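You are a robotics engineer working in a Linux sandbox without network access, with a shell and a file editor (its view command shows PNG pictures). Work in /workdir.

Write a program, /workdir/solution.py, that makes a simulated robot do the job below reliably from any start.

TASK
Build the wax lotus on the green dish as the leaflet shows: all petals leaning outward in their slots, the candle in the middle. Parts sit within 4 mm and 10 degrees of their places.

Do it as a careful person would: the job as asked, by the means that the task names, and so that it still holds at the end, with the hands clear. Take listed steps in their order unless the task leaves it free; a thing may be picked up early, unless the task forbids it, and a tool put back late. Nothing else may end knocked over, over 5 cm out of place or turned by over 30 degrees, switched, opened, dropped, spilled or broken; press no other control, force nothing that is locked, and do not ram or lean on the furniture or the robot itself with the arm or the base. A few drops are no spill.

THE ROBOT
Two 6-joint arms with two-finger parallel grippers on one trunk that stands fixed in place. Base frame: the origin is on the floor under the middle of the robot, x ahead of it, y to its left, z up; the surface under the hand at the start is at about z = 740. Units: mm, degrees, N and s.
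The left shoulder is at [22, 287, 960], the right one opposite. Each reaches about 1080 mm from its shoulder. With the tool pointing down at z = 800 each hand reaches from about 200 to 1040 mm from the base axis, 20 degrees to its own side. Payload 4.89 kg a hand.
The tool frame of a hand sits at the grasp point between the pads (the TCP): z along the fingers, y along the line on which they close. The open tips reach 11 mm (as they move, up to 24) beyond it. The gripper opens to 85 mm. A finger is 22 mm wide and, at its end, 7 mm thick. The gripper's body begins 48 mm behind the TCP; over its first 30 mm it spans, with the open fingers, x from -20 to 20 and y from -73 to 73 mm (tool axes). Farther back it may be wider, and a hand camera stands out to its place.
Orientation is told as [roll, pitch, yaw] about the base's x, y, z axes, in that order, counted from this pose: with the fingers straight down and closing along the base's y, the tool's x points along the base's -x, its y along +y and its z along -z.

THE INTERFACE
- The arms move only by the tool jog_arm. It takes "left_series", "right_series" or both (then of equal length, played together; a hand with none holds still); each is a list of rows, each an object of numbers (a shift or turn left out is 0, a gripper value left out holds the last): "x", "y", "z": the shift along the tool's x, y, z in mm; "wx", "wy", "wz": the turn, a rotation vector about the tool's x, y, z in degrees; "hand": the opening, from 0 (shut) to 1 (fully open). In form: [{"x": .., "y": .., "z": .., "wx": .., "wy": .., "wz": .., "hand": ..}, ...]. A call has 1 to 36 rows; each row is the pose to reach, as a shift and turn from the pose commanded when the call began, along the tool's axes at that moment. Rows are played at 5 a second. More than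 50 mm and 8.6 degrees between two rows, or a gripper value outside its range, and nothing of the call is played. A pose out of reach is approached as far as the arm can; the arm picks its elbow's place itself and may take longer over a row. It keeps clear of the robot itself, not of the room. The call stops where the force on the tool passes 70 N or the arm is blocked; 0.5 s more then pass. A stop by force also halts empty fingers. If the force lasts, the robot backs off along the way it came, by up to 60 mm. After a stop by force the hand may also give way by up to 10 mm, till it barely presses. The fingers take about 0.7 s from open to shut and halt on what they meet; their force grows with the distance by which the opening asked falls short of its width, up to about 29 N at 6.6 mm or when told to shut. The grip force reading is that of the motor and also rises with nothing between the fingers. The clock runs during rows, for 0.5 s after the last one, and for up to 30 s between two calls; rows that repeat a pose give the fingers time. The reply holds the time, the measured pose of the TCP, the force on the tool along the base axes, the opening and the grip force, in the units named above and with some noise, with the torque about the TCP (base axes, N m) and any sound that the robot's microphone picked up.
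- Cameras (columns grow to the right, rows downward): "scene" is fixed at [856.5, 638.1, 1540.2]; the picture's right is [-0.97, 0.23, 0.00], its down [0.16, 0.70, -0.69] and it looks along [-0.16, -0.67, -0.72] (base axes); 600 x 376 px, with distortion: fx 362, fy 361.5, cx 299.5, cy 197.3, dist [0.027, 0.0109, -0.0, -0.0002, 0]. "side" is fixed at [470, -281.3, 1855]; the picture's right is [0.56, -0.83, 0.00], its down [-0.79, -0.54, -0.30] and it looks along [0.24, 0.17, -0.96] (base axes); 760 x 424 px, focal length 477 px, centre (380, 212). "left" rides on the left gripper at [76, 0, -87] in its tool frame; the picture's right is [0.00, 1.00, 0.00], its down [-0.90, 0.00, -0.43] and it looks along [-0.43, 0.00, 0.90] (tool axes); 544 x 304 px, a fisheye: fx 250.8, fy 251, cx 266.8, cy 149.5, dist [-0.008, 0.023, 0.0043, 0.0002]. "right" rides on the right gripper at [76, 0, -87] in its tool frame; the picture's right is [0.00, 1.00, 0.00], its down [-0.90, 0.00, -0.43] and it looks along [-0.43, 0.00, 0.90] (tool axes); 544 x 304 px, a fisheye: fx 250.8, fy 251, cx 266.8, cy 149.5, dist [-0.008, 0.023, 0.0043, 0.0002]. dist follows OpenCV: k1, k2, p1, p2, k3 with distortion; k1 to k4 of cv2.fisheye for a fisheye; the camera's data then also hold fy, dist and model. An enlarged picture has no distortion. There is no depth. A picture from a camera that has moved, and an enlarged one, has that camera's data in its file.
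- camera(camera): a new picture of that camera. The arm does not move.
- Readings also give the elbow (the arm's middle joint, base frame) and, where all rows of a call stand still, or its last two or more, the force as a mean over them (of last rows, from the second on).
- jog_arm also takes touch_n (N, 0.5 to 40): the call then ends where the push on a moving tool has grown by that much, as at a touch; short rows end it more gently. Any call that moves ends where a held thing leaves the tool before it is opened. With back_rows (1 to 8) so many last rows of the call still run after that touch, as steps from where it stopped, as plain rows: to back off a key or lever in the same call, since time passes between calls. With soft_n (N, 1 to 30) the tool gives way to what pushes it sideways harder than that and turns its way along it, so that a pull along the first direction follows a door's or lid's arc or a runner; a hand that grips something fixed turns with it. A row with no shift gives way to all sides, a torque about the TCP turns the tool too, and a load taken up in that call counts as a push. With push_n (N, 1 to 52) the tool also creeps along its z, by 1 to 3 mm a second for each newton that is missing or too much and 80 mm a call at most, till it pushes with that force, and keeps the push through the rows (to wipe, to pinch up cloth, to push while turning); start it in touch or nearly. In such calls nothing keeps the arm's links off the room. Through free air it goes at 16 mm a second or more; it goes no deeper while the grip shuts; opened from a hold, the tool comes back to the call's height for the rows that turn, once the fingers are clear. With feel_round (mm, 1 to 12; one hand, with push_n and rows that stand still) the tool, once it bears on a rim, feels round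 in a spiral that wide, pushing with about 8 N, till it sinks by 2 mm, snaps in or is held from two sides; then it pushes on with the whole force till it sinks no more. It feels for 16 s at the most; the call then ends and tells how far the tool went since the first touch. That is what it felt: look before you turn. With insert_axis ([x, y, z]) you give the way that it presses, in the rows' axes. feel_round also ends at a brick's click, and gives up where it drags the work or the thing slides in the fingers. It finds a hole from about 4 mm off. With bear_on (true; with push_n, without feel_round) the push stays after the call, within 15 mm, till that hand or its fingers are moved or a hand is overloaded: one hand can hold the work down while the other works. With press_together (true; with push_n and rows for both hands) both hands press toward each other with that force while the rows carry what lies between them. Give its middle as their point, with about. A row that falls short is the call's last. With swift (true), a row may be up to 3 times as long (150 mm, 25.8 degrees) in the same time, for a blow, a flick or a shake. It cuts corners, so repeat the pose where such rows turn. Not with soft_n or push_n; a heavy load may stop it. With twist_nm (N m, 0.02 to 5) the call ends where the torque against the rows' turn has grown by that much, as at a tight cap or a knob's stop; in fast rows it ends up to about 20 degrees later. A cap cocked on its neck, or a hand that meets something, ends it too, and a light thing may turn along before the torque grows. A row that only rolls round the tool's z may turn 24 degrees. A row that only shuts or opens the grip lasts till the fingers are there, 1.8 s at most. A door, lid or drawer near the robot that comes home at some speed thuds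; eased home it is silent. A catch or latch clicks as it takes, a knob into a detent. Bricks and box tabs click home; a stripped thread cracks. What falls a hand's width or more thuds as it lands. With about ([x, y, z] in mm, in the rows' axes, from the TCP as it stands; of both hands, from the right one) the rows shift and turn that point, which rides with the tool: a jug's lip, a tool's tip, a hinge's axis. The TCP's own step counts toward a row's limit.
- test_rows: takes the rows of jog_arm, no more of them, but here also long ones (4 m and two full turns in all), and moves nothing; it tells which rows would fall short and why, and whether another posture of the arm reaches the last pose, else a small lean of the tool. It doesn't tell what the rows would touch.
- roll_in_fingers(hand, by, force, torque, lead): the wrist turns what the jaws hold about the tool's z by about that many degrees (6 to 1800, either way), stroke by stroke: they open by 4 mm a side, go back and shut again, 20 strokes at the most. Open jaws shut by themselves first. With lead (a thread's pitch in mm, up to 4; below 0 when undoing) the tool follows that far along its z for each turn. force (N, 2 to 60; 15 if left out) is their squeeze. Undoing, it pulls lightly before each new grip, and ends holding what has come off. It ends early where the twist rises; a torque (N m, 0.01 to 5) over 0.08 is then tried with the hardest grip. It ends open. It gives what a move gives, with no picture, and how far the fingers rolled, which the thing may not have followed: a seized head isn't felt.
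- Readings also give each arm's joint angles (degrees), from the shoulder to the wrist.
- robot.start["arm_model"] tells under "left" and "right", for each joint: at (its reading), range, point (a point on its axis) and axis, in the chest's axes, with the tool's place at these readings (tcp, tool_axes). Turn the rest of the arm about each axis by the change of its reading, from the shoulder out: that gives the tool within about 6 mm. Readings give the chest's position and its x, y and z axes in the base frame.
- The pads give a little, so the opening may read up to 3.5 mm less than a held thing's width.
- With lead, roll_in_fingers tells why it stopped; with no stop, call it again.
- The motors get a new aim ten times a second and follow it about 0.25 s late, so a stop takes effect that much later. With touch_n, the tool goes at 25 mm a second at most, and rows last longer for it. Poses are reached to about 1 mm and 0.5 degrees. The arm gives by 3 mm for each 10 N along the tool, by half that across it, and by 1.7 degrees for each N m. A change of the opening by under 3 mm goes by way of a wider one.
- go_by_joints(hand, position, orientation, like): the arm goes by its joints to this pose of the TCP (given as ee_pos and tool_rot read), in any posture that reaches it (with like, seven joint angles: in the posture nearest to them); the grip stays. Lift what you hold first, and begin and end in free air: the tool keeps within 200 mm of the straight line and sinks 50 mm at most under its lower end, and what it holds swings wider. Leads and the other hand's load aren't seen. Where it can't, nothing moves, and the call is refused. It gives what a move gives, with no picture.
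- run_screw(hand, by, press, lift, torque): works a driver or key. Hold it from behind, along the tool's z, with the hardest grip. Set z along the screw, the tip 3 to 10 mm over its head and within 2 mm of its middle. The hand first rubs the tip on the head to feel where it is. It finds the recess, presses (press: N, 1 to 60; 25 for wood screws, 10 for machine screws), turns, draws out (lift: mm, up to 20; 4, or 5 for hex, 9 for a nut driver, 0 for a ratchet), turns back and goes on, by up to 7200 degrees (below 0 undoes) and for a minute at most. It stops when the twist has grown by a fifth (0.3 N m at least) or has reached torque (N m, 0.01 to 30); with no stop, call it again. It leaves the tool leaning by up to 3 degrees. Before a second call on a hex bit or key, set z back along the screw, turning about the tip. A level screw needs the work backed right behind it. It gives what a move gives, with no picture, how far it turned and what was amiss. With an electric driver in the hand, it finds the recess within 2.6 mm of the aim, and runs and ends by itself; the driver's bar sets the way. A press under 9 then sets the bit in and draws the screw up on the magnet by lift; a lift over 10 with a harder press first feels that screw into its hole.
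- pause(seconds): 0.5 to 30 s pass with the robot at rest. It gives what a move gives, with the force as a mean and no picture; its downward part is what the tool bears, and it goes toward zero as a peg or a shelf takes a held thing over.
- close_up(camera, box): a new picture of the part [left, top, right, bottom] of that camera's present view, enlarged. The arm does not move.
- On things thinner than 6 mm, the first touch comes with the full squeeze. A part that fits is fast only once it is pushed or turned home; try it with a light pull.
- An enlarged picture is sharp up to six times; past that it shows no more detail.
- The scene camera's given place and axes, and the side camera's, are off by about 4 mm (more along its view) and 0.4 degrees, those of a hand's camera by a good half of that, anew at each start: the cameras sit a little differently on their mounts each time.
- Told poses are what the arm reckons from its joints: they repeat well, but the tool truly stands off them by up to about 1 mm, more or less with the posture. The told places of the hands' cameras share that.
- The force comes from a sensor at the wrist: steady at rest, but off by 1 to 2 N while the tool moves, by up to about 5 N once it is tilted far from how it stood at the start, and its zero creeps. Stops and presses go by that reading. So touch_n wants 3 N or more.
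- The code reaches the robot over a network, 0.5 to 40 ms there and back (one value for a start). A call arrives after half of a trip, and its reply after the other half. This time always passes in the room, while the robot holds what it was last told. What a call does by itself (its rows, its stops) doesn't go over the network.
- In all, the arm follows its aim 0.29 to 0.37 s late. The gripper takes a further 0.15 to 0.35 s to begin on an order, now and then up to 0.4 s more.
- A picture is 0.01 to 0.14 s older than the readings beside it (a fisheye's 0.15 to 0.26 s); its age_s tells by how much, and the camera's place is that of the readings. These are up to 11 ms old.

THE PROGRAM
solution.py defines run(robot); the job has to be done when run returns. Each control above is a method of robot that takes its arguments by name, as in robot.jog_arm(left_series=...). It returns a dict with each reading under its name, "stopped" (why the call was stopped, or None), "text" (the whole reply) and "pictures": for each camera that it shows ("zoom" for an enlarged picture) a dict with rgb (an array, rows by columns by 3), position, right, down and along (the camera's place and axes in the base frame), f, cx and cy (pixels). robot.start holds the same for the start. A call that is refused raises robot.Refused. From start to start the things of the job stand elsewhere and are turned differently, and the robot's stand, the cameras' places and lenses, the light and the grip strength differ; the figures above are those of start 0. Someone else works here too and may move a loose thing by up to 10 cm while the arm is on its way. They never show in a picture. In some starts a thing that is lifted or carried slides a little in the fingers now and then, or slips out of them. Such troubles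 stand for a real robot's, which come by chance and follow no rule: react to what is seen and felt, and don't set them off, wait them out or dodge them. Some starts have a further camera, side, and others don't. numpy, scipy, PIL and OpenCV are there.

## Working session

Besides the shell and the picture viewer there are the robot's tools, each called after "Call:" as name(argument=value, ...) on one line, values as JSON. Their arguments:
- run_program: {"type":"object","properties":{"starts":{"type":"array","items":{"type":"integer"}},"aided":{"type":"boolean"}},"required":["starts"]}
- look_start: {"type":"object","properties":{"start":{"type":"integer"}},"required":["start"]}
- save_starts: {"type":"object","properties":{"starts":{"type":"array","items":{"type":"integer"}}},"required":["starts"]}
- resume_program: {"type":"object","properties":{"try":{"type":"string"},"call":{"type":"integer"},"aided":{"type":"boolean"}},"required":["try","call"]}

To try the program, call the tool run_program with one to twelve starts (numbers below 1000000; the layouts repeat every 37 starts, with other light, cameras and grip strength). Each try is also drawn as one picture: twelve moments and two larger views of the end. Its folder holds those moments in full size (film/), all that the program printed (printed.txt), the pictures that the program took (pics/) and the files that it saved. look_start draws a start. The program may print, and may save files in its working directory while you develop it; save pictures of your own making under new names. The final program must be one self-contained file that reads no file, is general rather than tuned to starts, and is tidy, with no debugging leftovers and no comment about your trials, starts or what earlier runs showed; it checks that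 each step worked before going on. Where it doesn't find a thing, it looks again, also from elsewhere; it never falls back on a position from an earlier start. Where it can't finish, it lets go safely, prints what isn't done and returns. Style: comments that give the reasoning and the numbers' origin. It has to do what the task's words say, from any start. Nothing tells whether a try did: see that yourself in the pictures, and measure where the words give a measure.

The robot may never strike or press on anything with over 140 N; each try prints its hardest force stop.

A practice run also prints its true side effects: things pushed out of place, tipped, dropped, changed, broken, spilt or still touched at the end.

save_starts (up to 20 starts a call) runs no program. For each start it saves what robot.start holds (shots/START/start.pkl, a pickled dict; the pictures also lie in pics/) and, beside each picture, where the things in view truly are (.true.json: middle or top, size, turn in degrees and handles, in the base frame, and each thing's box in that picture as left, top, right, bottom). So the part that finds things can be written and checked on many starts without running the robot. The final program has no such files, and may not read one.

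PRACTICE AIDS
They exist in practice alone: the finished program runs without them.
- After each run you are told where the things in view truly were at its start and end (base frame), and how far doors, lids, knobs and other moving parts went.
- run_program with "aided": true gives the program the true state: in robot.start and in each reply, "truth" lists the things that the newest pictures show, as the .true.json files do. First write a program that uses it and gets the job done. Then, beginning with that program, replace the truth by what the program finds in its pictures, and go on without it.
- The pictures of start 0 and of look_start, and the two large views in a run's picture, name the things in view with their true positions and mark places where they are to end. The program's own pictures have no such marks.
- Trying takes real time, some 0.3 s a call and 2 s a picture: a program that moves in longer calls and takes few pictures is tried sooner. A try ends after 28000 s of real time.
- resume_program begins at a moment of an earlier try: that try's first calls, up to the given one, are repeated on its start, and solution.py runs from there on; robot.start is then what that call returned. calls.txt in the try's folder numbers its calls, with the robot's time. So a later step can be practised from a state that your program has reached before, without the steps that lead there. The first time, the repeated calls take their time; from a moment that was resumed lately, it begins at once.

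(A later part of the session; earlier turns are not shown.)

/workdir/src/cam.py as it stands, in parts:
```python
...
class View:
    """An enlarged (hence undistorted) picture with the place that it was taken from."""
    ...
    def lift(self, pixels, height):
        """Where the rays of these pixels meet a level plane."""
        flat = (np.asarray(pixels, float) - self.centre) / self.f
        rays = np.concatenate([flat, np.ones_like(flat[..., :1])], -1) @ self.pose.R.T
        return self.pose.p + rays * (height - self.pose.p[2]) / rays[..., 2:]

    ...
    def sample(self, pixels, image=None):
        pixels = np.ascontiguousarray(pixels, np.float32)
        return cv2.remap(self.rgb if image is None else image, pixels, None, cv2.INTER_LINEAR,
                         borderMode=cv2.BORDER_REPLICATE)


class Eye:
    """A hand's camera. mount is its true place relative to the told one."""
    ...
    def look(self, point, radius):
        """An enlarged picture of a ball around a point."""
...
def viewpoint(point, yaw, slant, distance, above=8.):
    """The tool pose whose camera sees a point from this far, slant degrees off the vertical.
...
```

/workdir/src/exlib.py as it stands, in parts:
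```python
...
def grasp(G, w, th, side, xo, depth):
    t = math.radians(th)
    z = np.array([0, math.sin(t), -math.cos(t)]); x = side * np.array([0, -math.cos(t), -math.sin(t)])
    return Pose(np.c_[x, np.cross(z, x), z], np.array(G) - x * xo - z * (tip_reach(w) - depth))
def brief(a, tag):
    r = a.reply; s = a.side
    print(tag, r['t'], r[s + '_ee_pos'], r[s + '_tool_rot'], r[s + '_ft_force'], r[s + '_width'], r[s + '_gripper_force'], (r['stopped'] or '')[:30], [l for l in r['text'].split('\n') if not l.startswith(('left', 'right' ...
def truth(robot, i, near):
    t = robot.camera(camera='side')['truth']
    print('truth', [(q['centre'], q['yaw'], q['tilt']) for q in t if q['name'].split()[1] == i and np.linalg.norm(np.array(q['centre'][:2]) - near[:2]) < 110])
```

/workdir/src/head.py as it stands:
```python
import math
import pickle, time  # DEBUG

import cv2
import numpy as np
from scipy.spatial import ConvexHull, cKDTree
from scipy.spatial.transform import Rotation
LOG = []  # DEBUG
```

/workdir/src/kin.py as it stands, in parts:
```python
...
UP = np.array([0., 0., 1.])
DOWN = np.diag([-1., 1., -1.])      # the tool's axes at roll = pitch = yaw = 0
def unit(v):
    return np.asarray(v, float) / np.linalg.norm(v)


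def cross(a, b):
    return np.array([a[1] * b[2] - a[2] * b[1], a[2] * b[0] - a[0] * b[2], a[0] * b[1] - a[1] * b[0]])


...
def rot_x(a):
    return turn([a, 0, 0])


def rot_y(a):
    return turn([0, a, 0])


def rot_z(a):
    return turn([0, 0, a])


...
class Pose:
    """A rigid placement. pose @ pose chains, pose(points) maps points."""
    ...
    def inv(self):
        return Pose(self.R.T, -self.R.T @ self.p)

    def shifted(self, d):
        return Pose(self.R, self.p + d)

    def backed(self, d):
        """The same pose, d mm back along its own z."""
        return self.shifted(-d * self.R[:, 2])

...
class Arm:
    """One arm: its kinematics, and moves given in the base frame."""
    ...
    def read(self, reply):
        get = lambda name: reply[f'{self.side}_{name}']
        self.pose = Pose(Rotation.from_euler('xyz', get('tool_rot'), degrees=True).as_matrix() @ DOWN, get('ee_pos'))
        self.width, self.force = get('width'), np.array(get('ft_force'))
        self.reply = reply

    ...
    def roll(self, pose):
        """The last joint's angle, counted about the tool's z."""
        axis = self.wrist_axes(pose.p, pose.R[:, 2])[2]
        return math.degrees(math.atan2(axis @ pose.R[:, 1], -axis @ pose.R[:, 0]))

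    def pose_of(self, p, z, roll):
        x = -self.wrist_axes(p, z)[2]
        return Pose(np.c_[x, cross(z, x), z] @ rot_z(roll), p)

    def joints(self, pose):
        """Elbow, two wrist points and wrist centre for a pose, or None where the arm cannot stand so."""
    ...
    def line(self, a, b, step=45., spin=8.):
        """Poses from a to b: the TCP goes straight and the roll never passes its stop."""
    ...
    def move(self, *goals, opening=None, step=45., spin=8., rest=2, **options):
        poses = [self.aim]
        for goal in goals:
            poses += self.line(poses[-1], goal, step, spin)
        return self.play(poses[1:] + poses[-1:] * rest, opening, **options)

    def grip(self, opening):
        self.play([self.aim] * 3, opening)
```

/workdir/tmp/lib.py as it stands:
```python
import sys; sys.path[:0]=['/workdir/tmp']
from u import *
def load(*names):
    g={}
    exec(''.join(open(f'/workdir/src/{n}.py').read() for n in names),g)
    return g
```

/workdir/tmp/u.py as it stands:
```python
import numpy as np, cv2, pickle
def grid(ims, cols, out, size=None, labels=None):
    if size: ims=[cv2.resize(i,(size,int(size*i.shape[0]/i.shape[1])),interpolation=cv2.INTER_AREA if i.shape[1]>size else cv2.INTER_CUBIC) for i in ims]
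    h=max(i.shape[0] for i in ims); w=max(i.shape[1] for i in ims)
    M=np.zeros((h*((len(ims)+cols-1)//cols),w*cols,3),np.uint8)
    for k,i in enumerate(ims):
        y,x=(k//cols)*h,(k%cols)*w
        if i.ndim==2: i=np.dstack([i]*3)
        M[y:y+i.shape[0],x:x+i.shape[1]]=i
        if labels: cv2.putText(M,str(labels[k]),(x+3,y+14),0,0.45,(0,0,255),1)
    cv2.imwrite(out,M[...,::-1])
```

View /workdir/tmp/o.png

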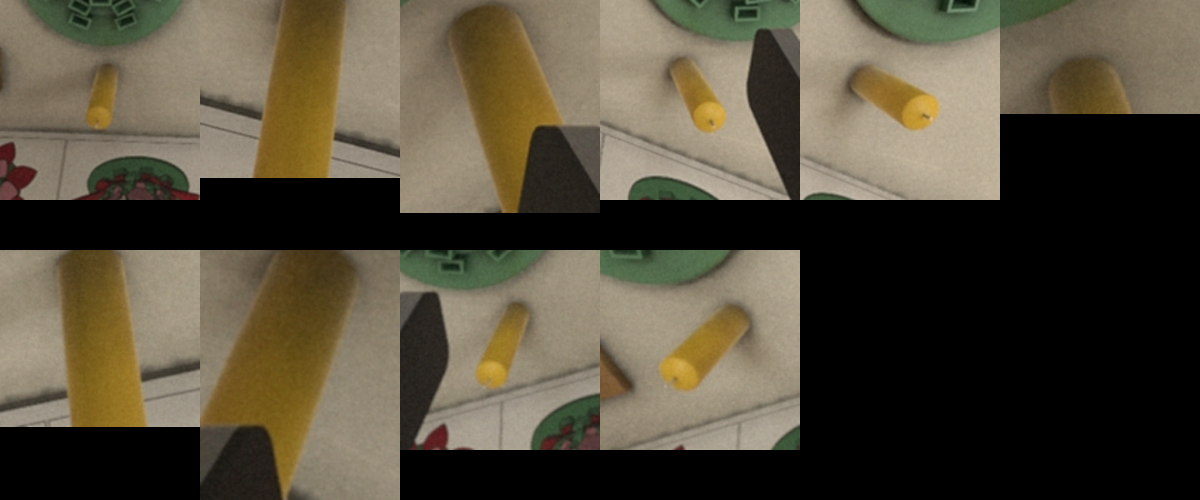

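```bash
cd /workdir && cat > src/ex7.py <<'EOF'
def run(robot):
    L, Rr = Arm(robot, 'left'), Arm(robot, 'right')
    eL, eR = Eye(L), Eye(Rr)
    dish = np.array([749.03, -95.4, 0])
    P = Pose(rot_z(122.6) @ rot_x(-79.5), [664.6, -220, 740.9]); G = np.array([0, 4., 42.5])
    g = grasp(G, 32, 79.5, 1, 0, 3.5); T = P @ g
    print(T.p, Rr.joints(T) is not None)
    A, B = Rr, L
    A.move(Pose(A.aim.R, [T.p[0], T.p[1], 920]), T.backed(85), T.backed(25), opening=44); brief(A, 'pre')
    A.move(T.backed(4), step=10); A.move(T, step=2, touch_n=4, rest=1); brief(A, 'down')
    A.grip(0); brief(A, 'shut')
    A.move(A.aim.shifted([0, 0, 120]), step=25); brief(A, 'up')
    eR.look((A.pose @ g.inv())([0, 5, 35]), 50)
    # tip pinch
    al = math.radians(20)
    z = -np.array([0, math.sin(al), math.cos(al)]); y = np.array([0, math.cos(al), -math.sin(al)])
    best = None
    Q = Pose(np.c_[[1, 0, 0], unit([0, 1, -1]), unit([0, 1, 1])]); Q = Pose(rot_x(-5) @ np.c_[[1, 0, 0], unit([0, 1, -1]), unit([0, 1, 1])]); Q.p = np.array([560, -20, 900]) - Q.R @ G
    S = Pose(rot_z(144 - 90), dish + rot_z(144) @ [24.5, 0, 781])
    for s in (1, -1):
        h = Pose(np.c_[np.cross(s * y, z), s * y, z], np.array([0, 7.0, 54]) - z * 24)
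        print(s, [None if a.joints(X) is None else round(a.roll(X)) for a, X in ((A, Q @ g), (B, Q @ h), (B, S @ h))])
        if B.joints(Q @ h) and B.joints(S @ h): best = h
    h = best
    B.move(Pose(B.aim.R, [560, 250, 1050]), (Q @ h).backed(120), opening=24)
    A.move(Q @ g, rest=3); brief(A, 'meet')
    B.move((Q @ h).backed(45), rest=3); brief(B, 'near')
    eL.look(Q([0, 5, 35]), 55)
    B.move(Q @ h, step=8, rest=3); brief(B, 'on')
    eL.look(Q([0, 5, 35]), 55); eR.look(Q([0, 5, 35]), 55)
    B.grip(0); brief(B, 'shut'); brief(A, 'A')
    A.grip(44); brief(B, 'B')
    A.move(A.aim.backed(60), step=20)
    eL.look(Q([0, 5, 35]), 55); eR.look(Q([0, 5, 35]), 55)
    A.move(A.aim.backed(60), Pose(DOWN, [450, -400, 1000]))
    B.move((S @ h).shifted([0, 0, 80]), (S @ h).shifted([0, 0, 4]), rest=3); brief(B, 'above')
    eL.look(S([0, 5, 20]), 60)
    B.move(B.aim.shifted([0, 0, -22]), step=2, touch_n=9, rest=0); brief(B, 'ins'); print((S @ h).p)
    eL.look(S([0, 5, 20]), 60)
    B.grip(12); B.move(B.aim.backed(40), B.aim.shifted([0, 0, 150]), step=25); truth(robot, 'white', dish)
    B.move(Pose(DOWN, [450, 400, 1000]))
    C = dish + [0, 0, 800]
    for yaw, slant in [(0, 5), (0, 55), (54, 60), (100, 60), (-36, 55), (-80, 45), (140, 45), (30, 30)]:
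        T = viewpoint(C, yaw, slant, 230, 5)
        if A.joints(T) is None: print('skip', yaw); continue
        A.move(T, rest=3, opening=85); eR.look(C, 75)
    C = np.array([868, -96, 780.])
    for yaw, slant in [(0, 20), (70, 45), (-60, 40), (20, 45)]:
        T = viewpoint(C, yaw, slant, 250, 5)
        if A.joints(T) is None: print('skip', yaw); continue
        A.move(T, rest=3); eR.look(C, 65)
    pickle.dump(LOG, open('log.pkl', 'wb'))
EOF
cat src/head.py src/kin.py src/cam.py src/exlib.py src/ex7.py > solution.py
```

```text
(no output)
```

Call:
run_program(starts=[0], aided=true)

```text
start 0: the program crashed; ended at 12 s after 6 calls; force stops 0; side effects: none; picture: runs/010_start0/film.png
truly, at the start (base frame, mm): large red petal middle [700.0, 175.0, 777.0], turned -90.0 degrees; large red petal middle [501.0, 49.0, 742.0], turned -85.0 degrees; large red petal middle [594.0, 17.0, 742.0], turned 68.0 degrees; large red petal middle [764.0, 331.0, 742.0], turned 116.0 degrees; large red petal middle [819.0, 77.0, 748.0], turned 28.0 degrees; large red petal middle [1039.0, 269.0, 742.0], turned -84.0 degrees; large red petal middle [910.0, 220.0, 748.0], turned 107.0 degrees; large red petal middle [674.0, 266.0, 748.0], turned -121.0 degrees; medium pink petal middle [1028.0, -411.0, 742.0], turned -136.0 degrees; medium pink petal middle [617.0, -505.0, 742.0], turned 83.0 degrees; medium pink petal middle [831.0, -540.0, 742.0], turned 52.0 degrees; medium pink petal middle [587.0, -114.0, 742.0], turned 144.0 degrees; medium pink petal middle [550.0, -317.0, 742.0], turned 98.0 degrees; medium pink petal middle [705.0, -484.0, 742.0], turned 29.0 degrees; small white petal middle [637.0, -238.0, 743.0], turned 122.0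 degrees; small white petal middle [794.0, -295.0, 749.0], turned 69.0 degrees
truly, at the end (base frame, mm): large red petal middle [700.0, 175.0, 777.0], turned -90.0 degrees; large red petal middle [501.0, 49.0, 742.0], turned -85.0 degrees; large red petal middle [594.0, 17.0, 742.0], turned 68.0 degrees; large red petal middle [764.0, 331.0, 742.0], turned 116.0 degrees; large red petal middle [819.0, 77.0, 748.0], turned 28.0 degrees; large red petal middle [1039.0, 269.0, 742.0], turned -84.0 degrees; large red petal middle [910.0, 220.0, 748.0], turned 107.0 degrees; large red petal middle [674.0, 266.0, 748.0], turned -121.0 degrees; medium pink petal middle [1028.0, -411.0, 742.0], turned -136.0 degrees; medium pink petal middle [617.0, -505.0, 742.0], turned 83.0 degrees; medium pink petal middle [831.0, -540.0, 742.0], turned 52.0 degrees; medium pink petal middle [587.0, -114.0, 742.0], turned 144.0 degrees; medium pink petal middle [550.0, -317.0, 742.0], turned 98.0 degrees; medium pink petal middle [705.0, -484.0, 742.0], turned 29.0 degrees; small white petal middle [631.0, -221.0, 743.0], turned 106.0 degrees; small white petal middle [795.0, -291.0, 743.0], turned 62.0 degrees
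[ 628.78121919 -242.90706599  764.42466547] True
pre 6.5 [629.0, -242.9, 789.2] [0.0, 0.0, -147.4] [-0.2, 0.3, 0.1] 44.4 0.1  [] 921
down 9.3 [629.7, -244.0, 773.3] [0.4, 0.2, -147.5] [-0.4, 1.2, 2.5] 44.4 0.0 stopped in row 3 (right hand): [] 925
shut 11.3 [630.1, -244.4, 775.9] [-0.1, 0.2, -147.5] [2.2, -2.3, 8.3] 0.0 18.7  [] 929
up 12.3 [629.7, -244.5, 788.9] [-0.5, -0.1, -147.5] [1.2, 0.0, -0.9] 0.0 23.1 stopped in row 3 (right hand): [] 931
1 [-73, None, -81]
-1 [-73, None, 99]
Traceback (most recent call last):
  File "solution.py", line 338, in run
    B.move(Pose(B.aim.R, [560, 250, 1050]), (Q @ h).backed(120), opening=24)
                                             ~~^~~
  File "solution.py", line 56, in __matmul__
    return Pose(self.R @ other.R, self.R @ other.p + self.p)
                         ^^^^^^^
AttributeError: 'NoneType' object has no attribute 'R'
```

```bash
cd /workdir && ls runs/010_start0/film runs/010_start0/pics && python - <<'EOF'
import sys; sys.path[:0]=['tmp']
from u import *
L=pickle.load(open('runs/008_start0/log.pkl','rb'))
a=cv2.imread('runs/010_start0/pics/006_zoom.png')
ims=[L[0][2]['rgb'][200:500,0:300], L[5][2]['rgb']]+([a[...,::-1]] if a is not None else [])
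grid(ims,3,'tmp/o.png',size=400)
EOF
```

```text
runs/010_start0/film:
00_0s.png
01_0s.png
02_6s.png
03_6s.png
04_6s.png
05_6s.png
06_12s.png
07_12s.png
08_12s.png
09_12s.png
10_12s.png
11_12s.png

runs/010_start0/pics:
000_left.json
000_left.png
000_right.json
000_right.png
000_scene.json
000_scene.png
000_side.json
000_side.png
008_zoom.json
008_zoom.png[ WARN:0@0.023] global loadsave.cpp:275 findDecoder imread_('runs/010_start0/pics/006_zoom.png'): can't open/read file: check file path/integrity
```

View /workdir/tmp/o.png

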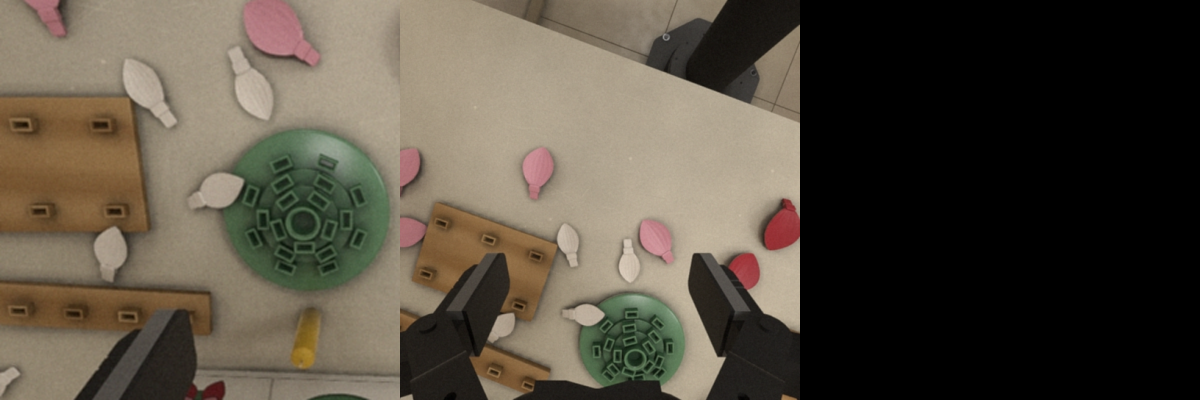

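```bash
cd /workdir && python - <<'EOF'
s=open('src/ex7.py').read()
s=s.replace("G = np.array([0, 4., 42.5])\n    g = grasp(G, 32, 79.5, 1, 0, 3.5)","G = np.array([0, 4., 42.5])\n    g = grasp([0, 0, 11], 15, 79.5, 1, 0, 2.5)").replace("opening=44","opening=23").replace("A.grip(44)","A.grip(26)")
s=s.replace("rot_x(-5) @","rot_x(AX) @").replace("def run(robot):","AX = 15\ndef run(robot):")
open('src/ex7.py','w').write(s)
EOF
cat > tmp/t.py <<'EOF'
from lib import *
g=load('head','kin','cam','exlib');globals().update(g)
class Rb: start=pickle.load(open('shots/0/start.pkl','rb'))
A,B=Arm(Rb,'right'),Arm(Rb,'left')
G = np.array([0, 4., 42.5]); g = grasp([0, 0, 11], 15, 79.5, 1, 0, 2.5)
al = math.radians(20)
z = -np.array([0, math.sin(al), math.cos(al)]); y = np.array([0, math.cos(al), -math.sin(al)])
for AX in (-15,0,5,15,25):
    Q = Pose(rot_x(AX) @ np.c_[[1, 0, 0], unit([0, 1, -1]), unit([0, 1, 1])]); Q.p = np.array([560, -20, 900]) - Q.R @ G
    h = Pose(np.c_[np.cross(y, z), y, z], np.array([0, 7.0, 54]) - z * 24)
    print(AX,(Q@g).R[:,2].round(2),(Q@h).R[:,2].round(2),A.joints(Q@g) is not None,B.joints(Q@h) is not None,A.roll(Q@g),B.roll(Q@h))
EOF
python tmp/t.py; cat src/head.py src/kin.py src/cam.py src/exlib.py src/ex7.py > solution.py
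```

```text
-15 [ 0.    0.33 -0.94] [ 0.   -0.98 -0.17] True False -73.09071279942587 -20.40379894102443
0 [ 0.    0.57 -0.82] [ 0.   -0.91 -0.42] True False -77.7580212261285 -14.305203525105274
5 [ 0.    0.64 -0.77] [ 0.   -0.87 -0.5 ] True True -79.21187062056268 -14.534062173798404
15 [ 0.    0.76 -0.65] [ 0.   -0.77 -0.64] True True -81.9860199303857 -15.913616858134175
25 [ 0.    0.86 -0.51] [ 0.   -0.64 -0.77] True True -84.57119362284837 -17.962047712771124
```

Call:
run_program(starts=[0], aided=true)

```text
start 0: the program ran to its end; ended at 103 s after 54 calls; force stops 0; side effects: none; picture: runs/011_start0/film.png
truly, at the start (base frame, mm): large red petal middle [700.0, 175.0, 777.0], turned -90.0 degrees; large red petal middle [501.0, 49.0, 742.0], turned -85.0 degrees; large red petal middle [594.0, 17.0, 742.0], turned 68.0 degrees; large red petal middle [764.0, 331.0, 742.0], turned 116.0 degrees; large red petal middle [819.0, 77.0, 748.0], turned 28.0 degrees; large red petal middle [1039.0, 269.0, 742.0], turned -84.0 degrees; large red petal middle [910.0, 220.0, 748.0], turned 107.0 degrees; large red petal middle [674.0, 266.0, 748.0], turned -121.0 degrees; medium pink petal middle [1028.0, -411.0, 742.0], turned -136.0 degrees; medium pink petal middle [617.0, -505.0, 742.0], turned 83.0 degrees; medium pink petal middle [831.0, -540.0, 742.0], turned 52.0 degrees; medium pink petal middle [587.0, -114.0, 742.0], turned 144.0 degrees; medium pink petal middle [550.0, -317.0, 742.0], turned 98.0 degrees; medium pink petal middle [705.0, -484.0, 742.0], turned 29.0 degrees; small white petal middle [637.0, -238.0, 743.0], turned 122.0 degrees; small white petal middle [794.0, -295.0, 749.0], turned 69.0 degrees
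truly, at the end (base frame, mm): large red petal middle [700.0, 175.0, 777.0], turned -90.0 degrees; large red petal middle [501.0, 49.0, 742.0], turned -85.0 degrees; large red petal middle [594.0, 17.0, 742.0], turned 68.0 degrees; large red petal middle [764.0, 331.0, 742.0], turned 116.0 degrees; large red petal middle [819.0, 77.0, 748.0], turned 28.0 degrees; large red petal middle [1039.0, 269.0, 742.0], turned -84.0 degrees; large red petal middle [910.0, 220.0, 748.0], turned 107.0 degrees; large red petal middle [674.0, 266.0, 748.0], turned -121.0 degrees; medium pink petal middle [1028.0, -411.0, 742.0], turned -136.0 degrees; medium pink petal middle [617.0, -505.0, 742.0], turned 83.0 degrees; medium pink petal middle [831.0, -540.0, 742.0], turned 52.0 degrees; medium pink petal middle [587.0, -114.0, 742.0], turned 144.0 degrees; medium pink petal middle [550.0, -317.0, 742.0], turned 98.0 degrees; medium pink petal middle [705.0, -484.0, 742.0], turned 29.0 degrees; small white petal middle [701.0, -57.0, 765.0], turned 49.0 degrees; small white petal middle [794.0, -295.0, 749.0], turned 69.0 degrees
[ 655.48820001 -225.8272392   764.5795138 ] True
pre 6.5 [655.3, -225.6, 789.2] [0.1, 0.0, -147.5] [-0.3, 0.1, 0.1] 22.8 0.1  [] 50
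down 9.6 [655.1, -225.7, 764.4] [0.1, 0.1, -147.5] [0.2, 0.5, 0.2] 22.8 0.2  [] 54
shut 11.2 [655.1, -225.7, 764.4] [0.1, 0.0, -147.0] [0.4, 0.2, 0.6] 15.3 28.6  [] 56
up 13.2 [655.4, -226.5, 884.1] [0.1, 0.1, -147.0] [0.0, 0.3, -0.7] 15.3 28.6  [] 59
1 [-82, -16, -81]
-1 [-82, 164, 99]
meet 29.3 [560.9, -55.2, 890.0] [0.8, -49.7, 89.2] [-0.1, -0.3, -2.5] 14.8 29.0  [] 87
near 30.9 [559.9, 40.8, 952.7] [50.1, 0.3, -180.0] [-0.7, 1.2, 0.2] 23.7 0.0  [] 89
on 33.4 [559.7, 6.9, 923.6] [50.0, -0.2, -180.0] [-1.3, 1.1, -0.3] 23.7 0.1  [] 94
shut 35.3 [559.7, 6.9, 923.7] [49.9, -0.4, -179.9] [-0.8, 1.2, 0.3] 5.6 27.4  [] 101
A 29.3 [560.9, -55.2, 890.0] [0.8, -49.7, 89.2] [-0.1, -0.3, -2.5] 14.8 29.0  [] 101
B 35.3 [559.7, 6.9, 923.7] [49.9, -0.4, -179.9] [-0.8, 1.2, 0.3] 5.6 27.4  [] 103
above 46.0 [717.7, -72.4, 862.6] [20.2, 0.2, -125.9] [-1.0, 0.5, 0.5] 5.2 26.6  [] 119
ins 48.4 [717.3, -72.1, 852.3] [20.2, 0.2, -125.9] [-1.4, 1.3, 2.0] 5.2 26.6 stopped in row 9 (left hand):  [] 125
[716.90516208 -72.05993904 857.5526229 ]
truth [([701.0, -57.0, 765.0], 49.0, 108)]
```

```bash
cd /workdir && cat > tmp/show.py <<'EOF'
import sys; sys.path[:0]=['/workdir/tmp']
from u import *
L=pickle.load(open(f'runs/{sys.argv[1]}/log.pkl','rb'))
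V=[l for l in L if l[0]=='view']
idx=eval(sys.argv[2]); idx=[i for i in idx if i<len(V)]
grid([V[i][2]['rgb'] for i in idx],int(sys.argv[3]) if len(sys.argv)>3 else 4,'tmp/o.png',size=int(sys.argv[4]) if len(sys.argv)>4 else 340,labels=[f'{i} {V[i][1]}' for i in idx]); print(len(V))
EOF
python tmp/show.py 011_start0 "range(8)"
```

```text
20
```

View /workdir/tmp/o.png

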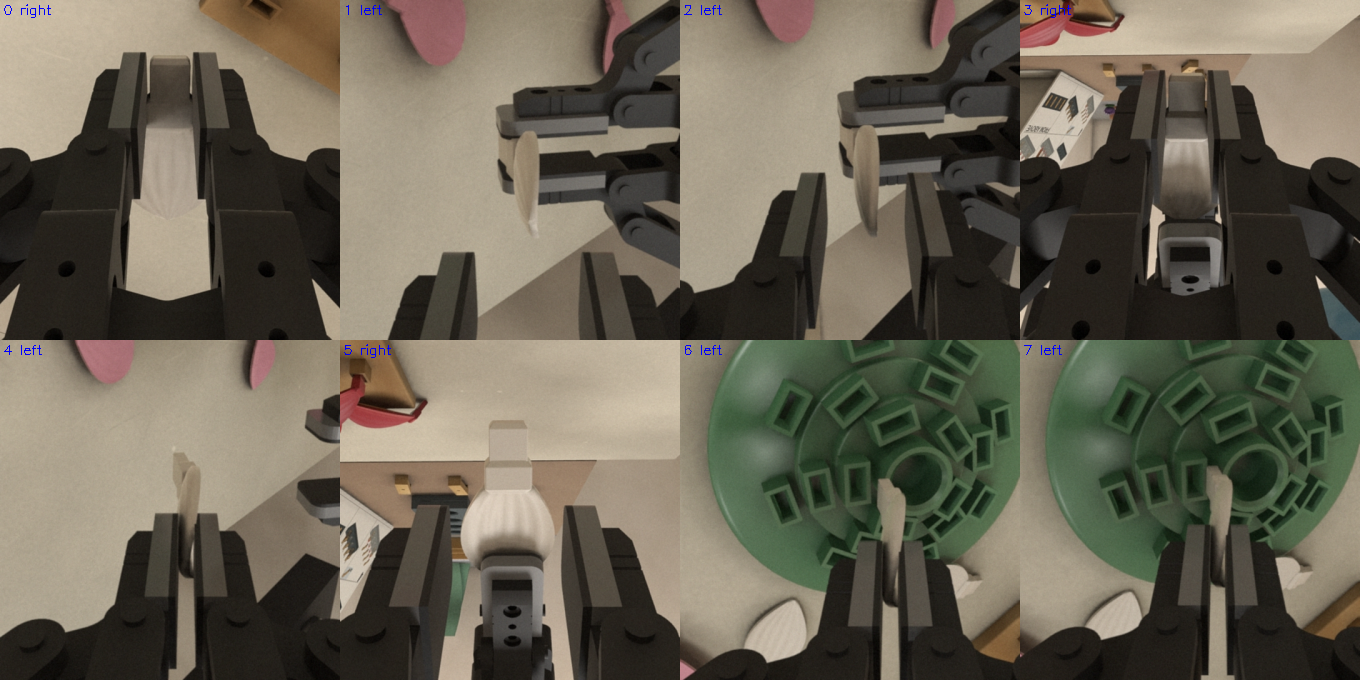

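```bash
cd /workdir && python tmp/show.py 011_start0 "[8,9,10,11,12,16,17,18]"
```

```text
20
```

View /workdir/tmp/o.png

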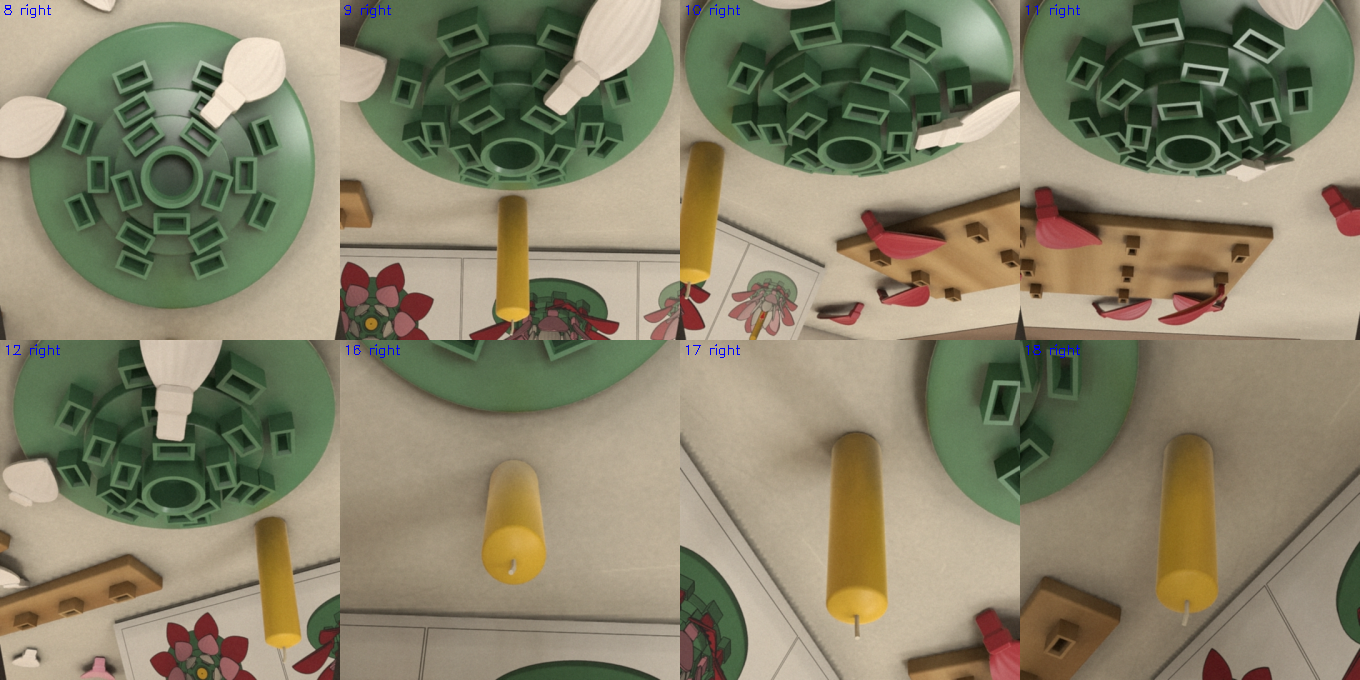

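```bash
cd /workdir
cat > tmp/t.py <<'EOF'
from lib import *
globals().update(load('head','kin','cam','dish'))
ims=[];labs=[]
for s in (0,1,3,6,7,9,11,14,16,17,19,12):
    if s==12:
        pics=[cv2.imread('runs/008_start12/pics/005_zoom.png')[...,::-1]]
    else:
        L=pickle.load(open(f'runs/008_start{s}/log.pkl','rb')); pics=[L[0][2]['rgb']]
    H=np.zeros((300,300))
    for p in pics:
        rgb=cv2.GaussianBlur(p.astype(np.float32),(0,0),1.)[:420]
        t=np.median(rgb.reshape(-1,3),0)
        n=rgb/t
        a=np.log((n[...,0]+.03)/(n[...,1]+.03));b=np.log((n[...,2]+.03)/(n[...,1]+.03))
        H+=np.histogram2d(-b.ravel(),a.ravel(),300,[[-.8,1.6],[-.7,1.7]])[0]
    im=np.clip(np.log1p(H)*60,0,255).astype(np.uint8); im=np.dstack([im]*3).copy()
    for v in np.arange(-.5,1.6,.5):
        cv2.line(im,(int((v+.7)*125),0),(int((v+.7)*125),299),(0,90,0),1);cv2.line(im,(0,int((v+.8)*125)),(299,int((v+.8)*125)),(0,90,0),1)
    ims.append(im);labs.append(f'{s} {t.round(0)}')
grid(ims,4,'tmp/o.png',labels=labs)
EOF
python tmp/t.py
```

```text
(no output)
```

View /workdir/tmp/o.png

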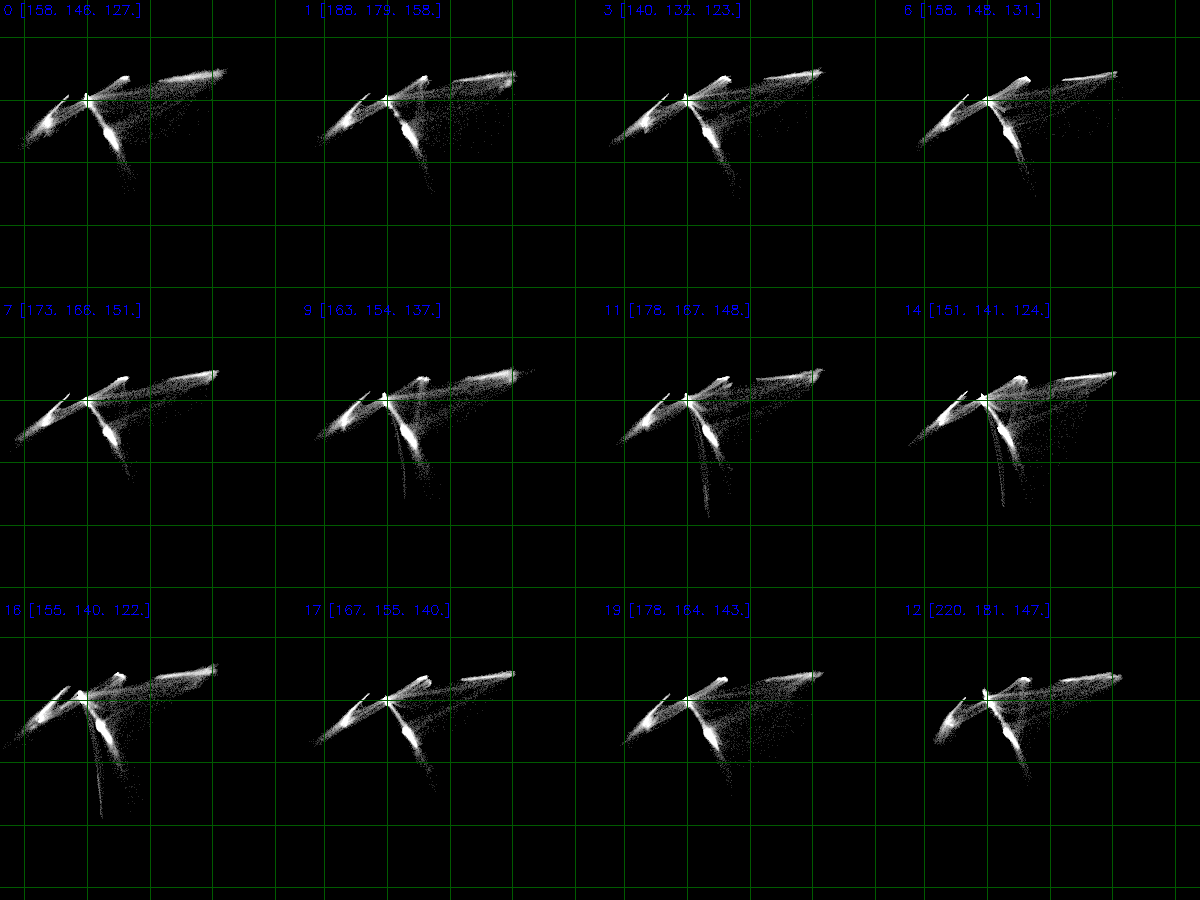

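```bash
cd /workdir && cat > tmp/t.py <<'EOF'
from lib import *
globals().update(load('head','kin','cam','dish'))
ims=[];labs=[]
for s in (0,1,3,6,7,9,11,14,16,17,19):
    L=pickle.load(open(f'runs/008_start{s}/log.pkl','rb'))
    out=[]
    for i in (0,1,2,5,6,8,9,10,11,12,15,18,19):
        v=View(L[i][2]); g=np.stack(np.meshgrid(np.arange(0,544,4.),np.arange(0,380,4.)),-1); P=v.lift(g,740)
        rgb=v.sample(g); ok=(P[...,0]>400)&(P[...,0]<900)&(abs(P[...,1])<550)
        a=np.log(rgb[...,0]/rgb[...,1]);b=np.log(rgb[...,2]/rgb[...,1]); ok&=(a>0)&(a<.25)&(b>-.3)&(b<0)&(rgb[...,1]>70)
        out.append('%3d %3d %3d'%(np.median(rgb[ok][:,1]),100*np.median(a[ok]),100*np.median(b[ok])))
    if s in (0,3,16): print(s,' | '.join(out))
    v=View(L[9 if s%2 else 6][2]); rgb=v.rgb; t=np.median(rgb[:400].reshape(-1,3),0); n=np.log(rgb/t+.03)
    a=n[...,0]-n[...,1];b=n[...,2]-n[...,1];l=n[...,1]
    w=((abs(a)<.06)&(abs(b)<.08)&(l>-.5)).astype(np.float32)
    sm=lambda x:cv2.resize(cv2.GaussianBlur(cv2.resize(x,(68,68),interpolation=cv2.INTER_AREA),(0,0),5),(544,544))
    bg=sm(l*w)/(sm(w)+1e-6)
    for it in range(2):
        w2=w*(abs(l-bg)<.08); bg=sm(l*w2)/(sm(w2.astype(np.float32))+1e-6)
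    if s in (0,1,3,6,7,16):
        ims+=[rgb.astype(np.uint8),np.clip(128+(l-bg)*500,0,255).astype(np.uint8),np.clip(128+cv2.GaussianBlur(b,(0,0),1.5)*1500,0,255).astype(np.uint8)]
grid(ims,6,'tmp/o.png',size=270)
EOF
python tmp/t.py
```

```text
0 153   7 -13 | 175   7 -13 | 142   7 -14 | 161   7 -13 | 160   7 -13 | 149   8 -14 | 168   7 -13 | 169   7 -13 | 156   5 -13 | 136   6 -15 | 182   6 -12 | 174   6 -13 | 159   6 -13
3 140   3  -7 | 141   3  -7 | 132   3  -8 | 146   4  -7 | 160   4  -7 | 138   4  -8 | 161   4  -7 | 151   4  -7 | 157   1  -7 | 132   1  -9 | 158   1  -7 | 161   1  -7 | 150   1  -7
16 155   4 -11 | 166   3 -11 | 147   4 -12 | 173   4 -12 | 164   4 -12 | 162   4 -12 | 162   4 -11 | 164   4 -12 | 203   1  -9 | 158   1 -11 | 203   1  -9 | 200   2 -10 | 189   1  -9
```

View /workdir/tmp/o.png

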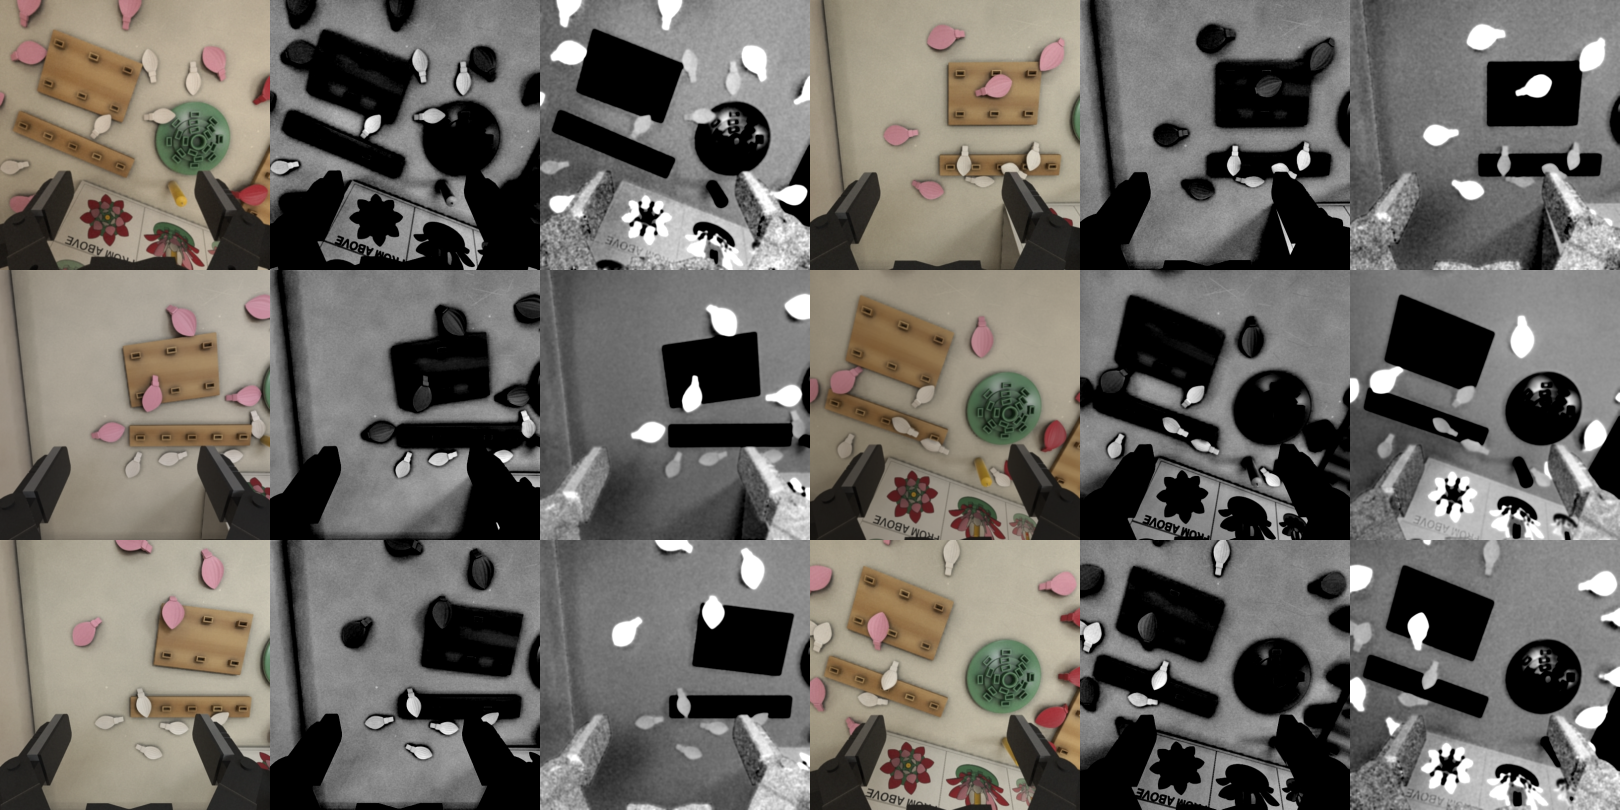

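```bash
cd /workdir && cat > src/ex8.py <<'EOF'
def run(robot):
    L, Rr = Arm(robot, 'left'), Arm(robot, 'right')
    eyes = {L: Eye(L), Rr: Eye(Rr)}
    dish = np.array([749.03, -95.4, 0])
    for A, B, kind, P, th, zc, depth, G, az, rad, top in [
        (Rr, L, 'white', Pose(rot_z(122.6) @ rot_x(-79.5), [664.6, -220, 740.9]), 79.5, 11, 2.5, [0, 4, 36], 0, 0, 0),
        (Rr, L, 'pink', Pose(rot_z(98.29) @ rot_x(-61.8), [587.29, -311.81, 741.24]), 62, 11, 3, [0, 12, 40], 0, 0, 0),
        (L, Rr, 'red', Pose(rot_z(68.35) @ rot_x(-42.4), [629.47, 4.2, 741.6]), 55, 11, 3, [0, 24, 35], 0, 0, 0)]:
        g = grasp([0, 0, zc], 15, th, 1, 0, depth); T = P @ g
        A.move(Pose(A.aim.R, [T.p[0], T.p[1], 920]), T.backed(85), T.backed(25), opening=23)
        A.move(T.backed(4), step=10); A.move(T, step=2, touch_n=4, rest=1); brief(A, 'down')
        A.grip(0); brief(A, 'shut')
        A.move(A.aim.shifted([0, 0, 120]), step=25)
        C = np.array([680, -70, 870.])
        B.move(Pose(B.aim.R, [560, -B.sign * 300, 1000]))
        B.move(viewpoint(C, B.sign * 110, 52, 190, 3), opening=85); brief(B, 'cam')
        for k, (lean, roll) in enumerate([(38, -135), (38, -90), (38, -45), (38, 0), (38, 45), (38, 90), (0, 90), (0, 0), (0, -60), (0, -120), (-25, -120), (-25, 0)]):
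            z = rot_z(B.sign * 110) @ rot_y(lean) @ -UP
            Q = A.pose_of(C, z, roll + 0.) @ g.inv(); Q.p = C - Q.R @ G
            if A.joints(Q @ g) is None: print('skip', k); continue
            A.move(Q @ g, rest=3)
            eyes[B].look(C, 55); M = A.pose @ g.inv(); LOG.append(('held', kind, M.R, M.p, A.pose.R, A.pose.p, A.width))
        B.move(Pose(B.aim.R, [560, -B.sign * 300, 1000]), Pose(DOWN, [450, -B.sign * 400, 1000]))
        A.move(T.shifted([0, 0, 80]), T.shifted([0, 0, 1.5])); A.grip(23); A.move(T.backed(100))
    pickle.dump(LOG, open('log.pkl', 'wb'))
EOF
cat src/head.py src/kin.py src/cam.py src/exlib.py src/ex8.py > solution.py
```

```text
(no output)
```

Call:
run_program(starts=[0], aided=true)

```text
start 0: the program ran to its end; ended at 219 s after 111 calls; force stops 2, the hardest at 74 N; side effects: none; picture: runs/012_start0/film.png
truly, at the start (base frame, mm): large red petal middle [700.0, 175.0, 777.0], turned -90.0 degrees; large red petal middle [501.0, 49.0, 742.0], turned -85.0 degrees; large red petal middle [594.0, 17.0, 742.0], turned 68.0 degrees; large red petal middle [764.0, 331.0, 742.0], turned 116.0 degrees; large red petal middle [819.0, 77.0, 748.0], turned 28.0 degrees; large red petal middle [1039.0, 269.0, 742.0], turned -84.0 degrees; large red petal middle [910.0, 220.0, 748.0], turned 107.0 degrees; large red petal middle [674.0, 266.0, 748.0], turned -121.0 degrees; medium pink petal middle [1028.0, -411.0, 742.0], turned -136.0 degrees; medium pink petal middle [617.0, -505.0, 742.0], turned 83.0 degrees; medium pink petal middle [831.0, -540.0, 742.0], turned 52.0 degrees; medium pink petal middle [587.0, -114.0, 742.0], turned 144.0 degrees; medium pink petal middle [550.0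, -317.0, 742.0], turned 98.0 degrees; medium pink petal middle [705.0, -484.0, 742.0], turned 29.0 degrees; small white petal middle [637.0, -238.0, 743.0], turned 122.0 degrees; small white petal middle [794.0, -295.0, 749.0], turned 69.0 degrees
truly, at the end (base frame, mm): large red petal middle [700.0, 175.0, 777.0], turned -90.0 degrees; large red petal middle [501.0, 49.0, 742.0], turned -85.0 degrees; large red petal middle [592.0, 16.0, 742.0], turned 68.0 degrees; large red petal middle [764.0, 331.0, 742.0], turned 116.0 degrees; large red petal middle [819.0, 77.0, 748.0], turned 28.0 degrees; large red petal middle [1039.0, 269.0, 742.0], turned -84.0 degrees; large red petal middle [910.0, 220.0, 748.0], turned 107.0 degrees; large red petal middle [674.0, 266.0, 748.0], turned -121.0 degrees; medium pink petal middle [1028.0, -411.0, 742.0], turned -136.0 degrees; medium pink petal middle [617.0, -505.0, 742.0], turned 83.0 degrees; medium pink petal middle [831.0, -540.0, 742.0], turned 52.0 degrees; medium pink petal middle [587.0, -114.0, 742.0], turned 144.0 degrees; medium pink petal middle [547.0, -318.0, 742.0], turned 98.0 degrees; medium pink petal middle [705.0, -484.0, 742.0], turned 29.0 degrees; small white petal middle [633.0, -241.0, 743.0], turned 123.0 degrees; small white petal middle [794.0, -295.0, 749.0], turned 69.0 degrees
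down 9.3 [655.9, -225.4, 764.5] [0.0, 0.0, -147.5] [0.2, 0.3, 0.3] 22.8 0.2  [] 406
shut 11.0 [655.9, -225.4, 764.5] [0.0, 0.0, -147.0] [0.1, 0.1, 0.5] 15.3 28.6  [] 408
cam 19.1 [693.9, -32.0, 948.1] [-0.1, -29.8, -109.9] [-0.6, 0.2, 0.1] 85.3 0.1  [] 421
down 80.5 [578.2, -313.2, 767.8] [0.0, -0.2, -171.6] [0.0, 0.2, 0.3] 23.2 0.1  [] 535
shut 82.1 [578.3, -313.2, 767.8] [0.0, -0.2, -171.6] [0.2, 0.0, 0.4] 14.8 29.1  [] 537
cam 90.0 [692.6, -32.1, 949.1] [-0.1, -29.5, -109.9] [-1.1, 0.5, -0.4] 85.3 0.0  [] 549
down 158.8 [625.9, 2.7, 770.1] [-0.6, -12.5, 159.5] [0.9, 0.4, 0.4] 22.8 0.1  ['stops so far: 1, the hardest at 70 N'] 655
shut 160.5 [625.9, 2.7, 770.2] [-0.6, -12.5, 159.5] [0.9, 0.6, 0.5] 15.3 29.1  ['stops so far: 1, the hardest at 70 N'] 657
cam 172.9 [694.3, -107.9, 947.5] [0.3, -29.4, 109.9] [-0.6, -1.2, -1.3] 85.3 0.2  ['stops so far: 1, the hardest at 70 N'] 675
skip 10
```

```bash
cd /workdir && python tmp/show.py 012_start0 "range(36)" 9 178; grep -n -i "stop" runs/012_start0/calls.txt | head
```

```text
35
```

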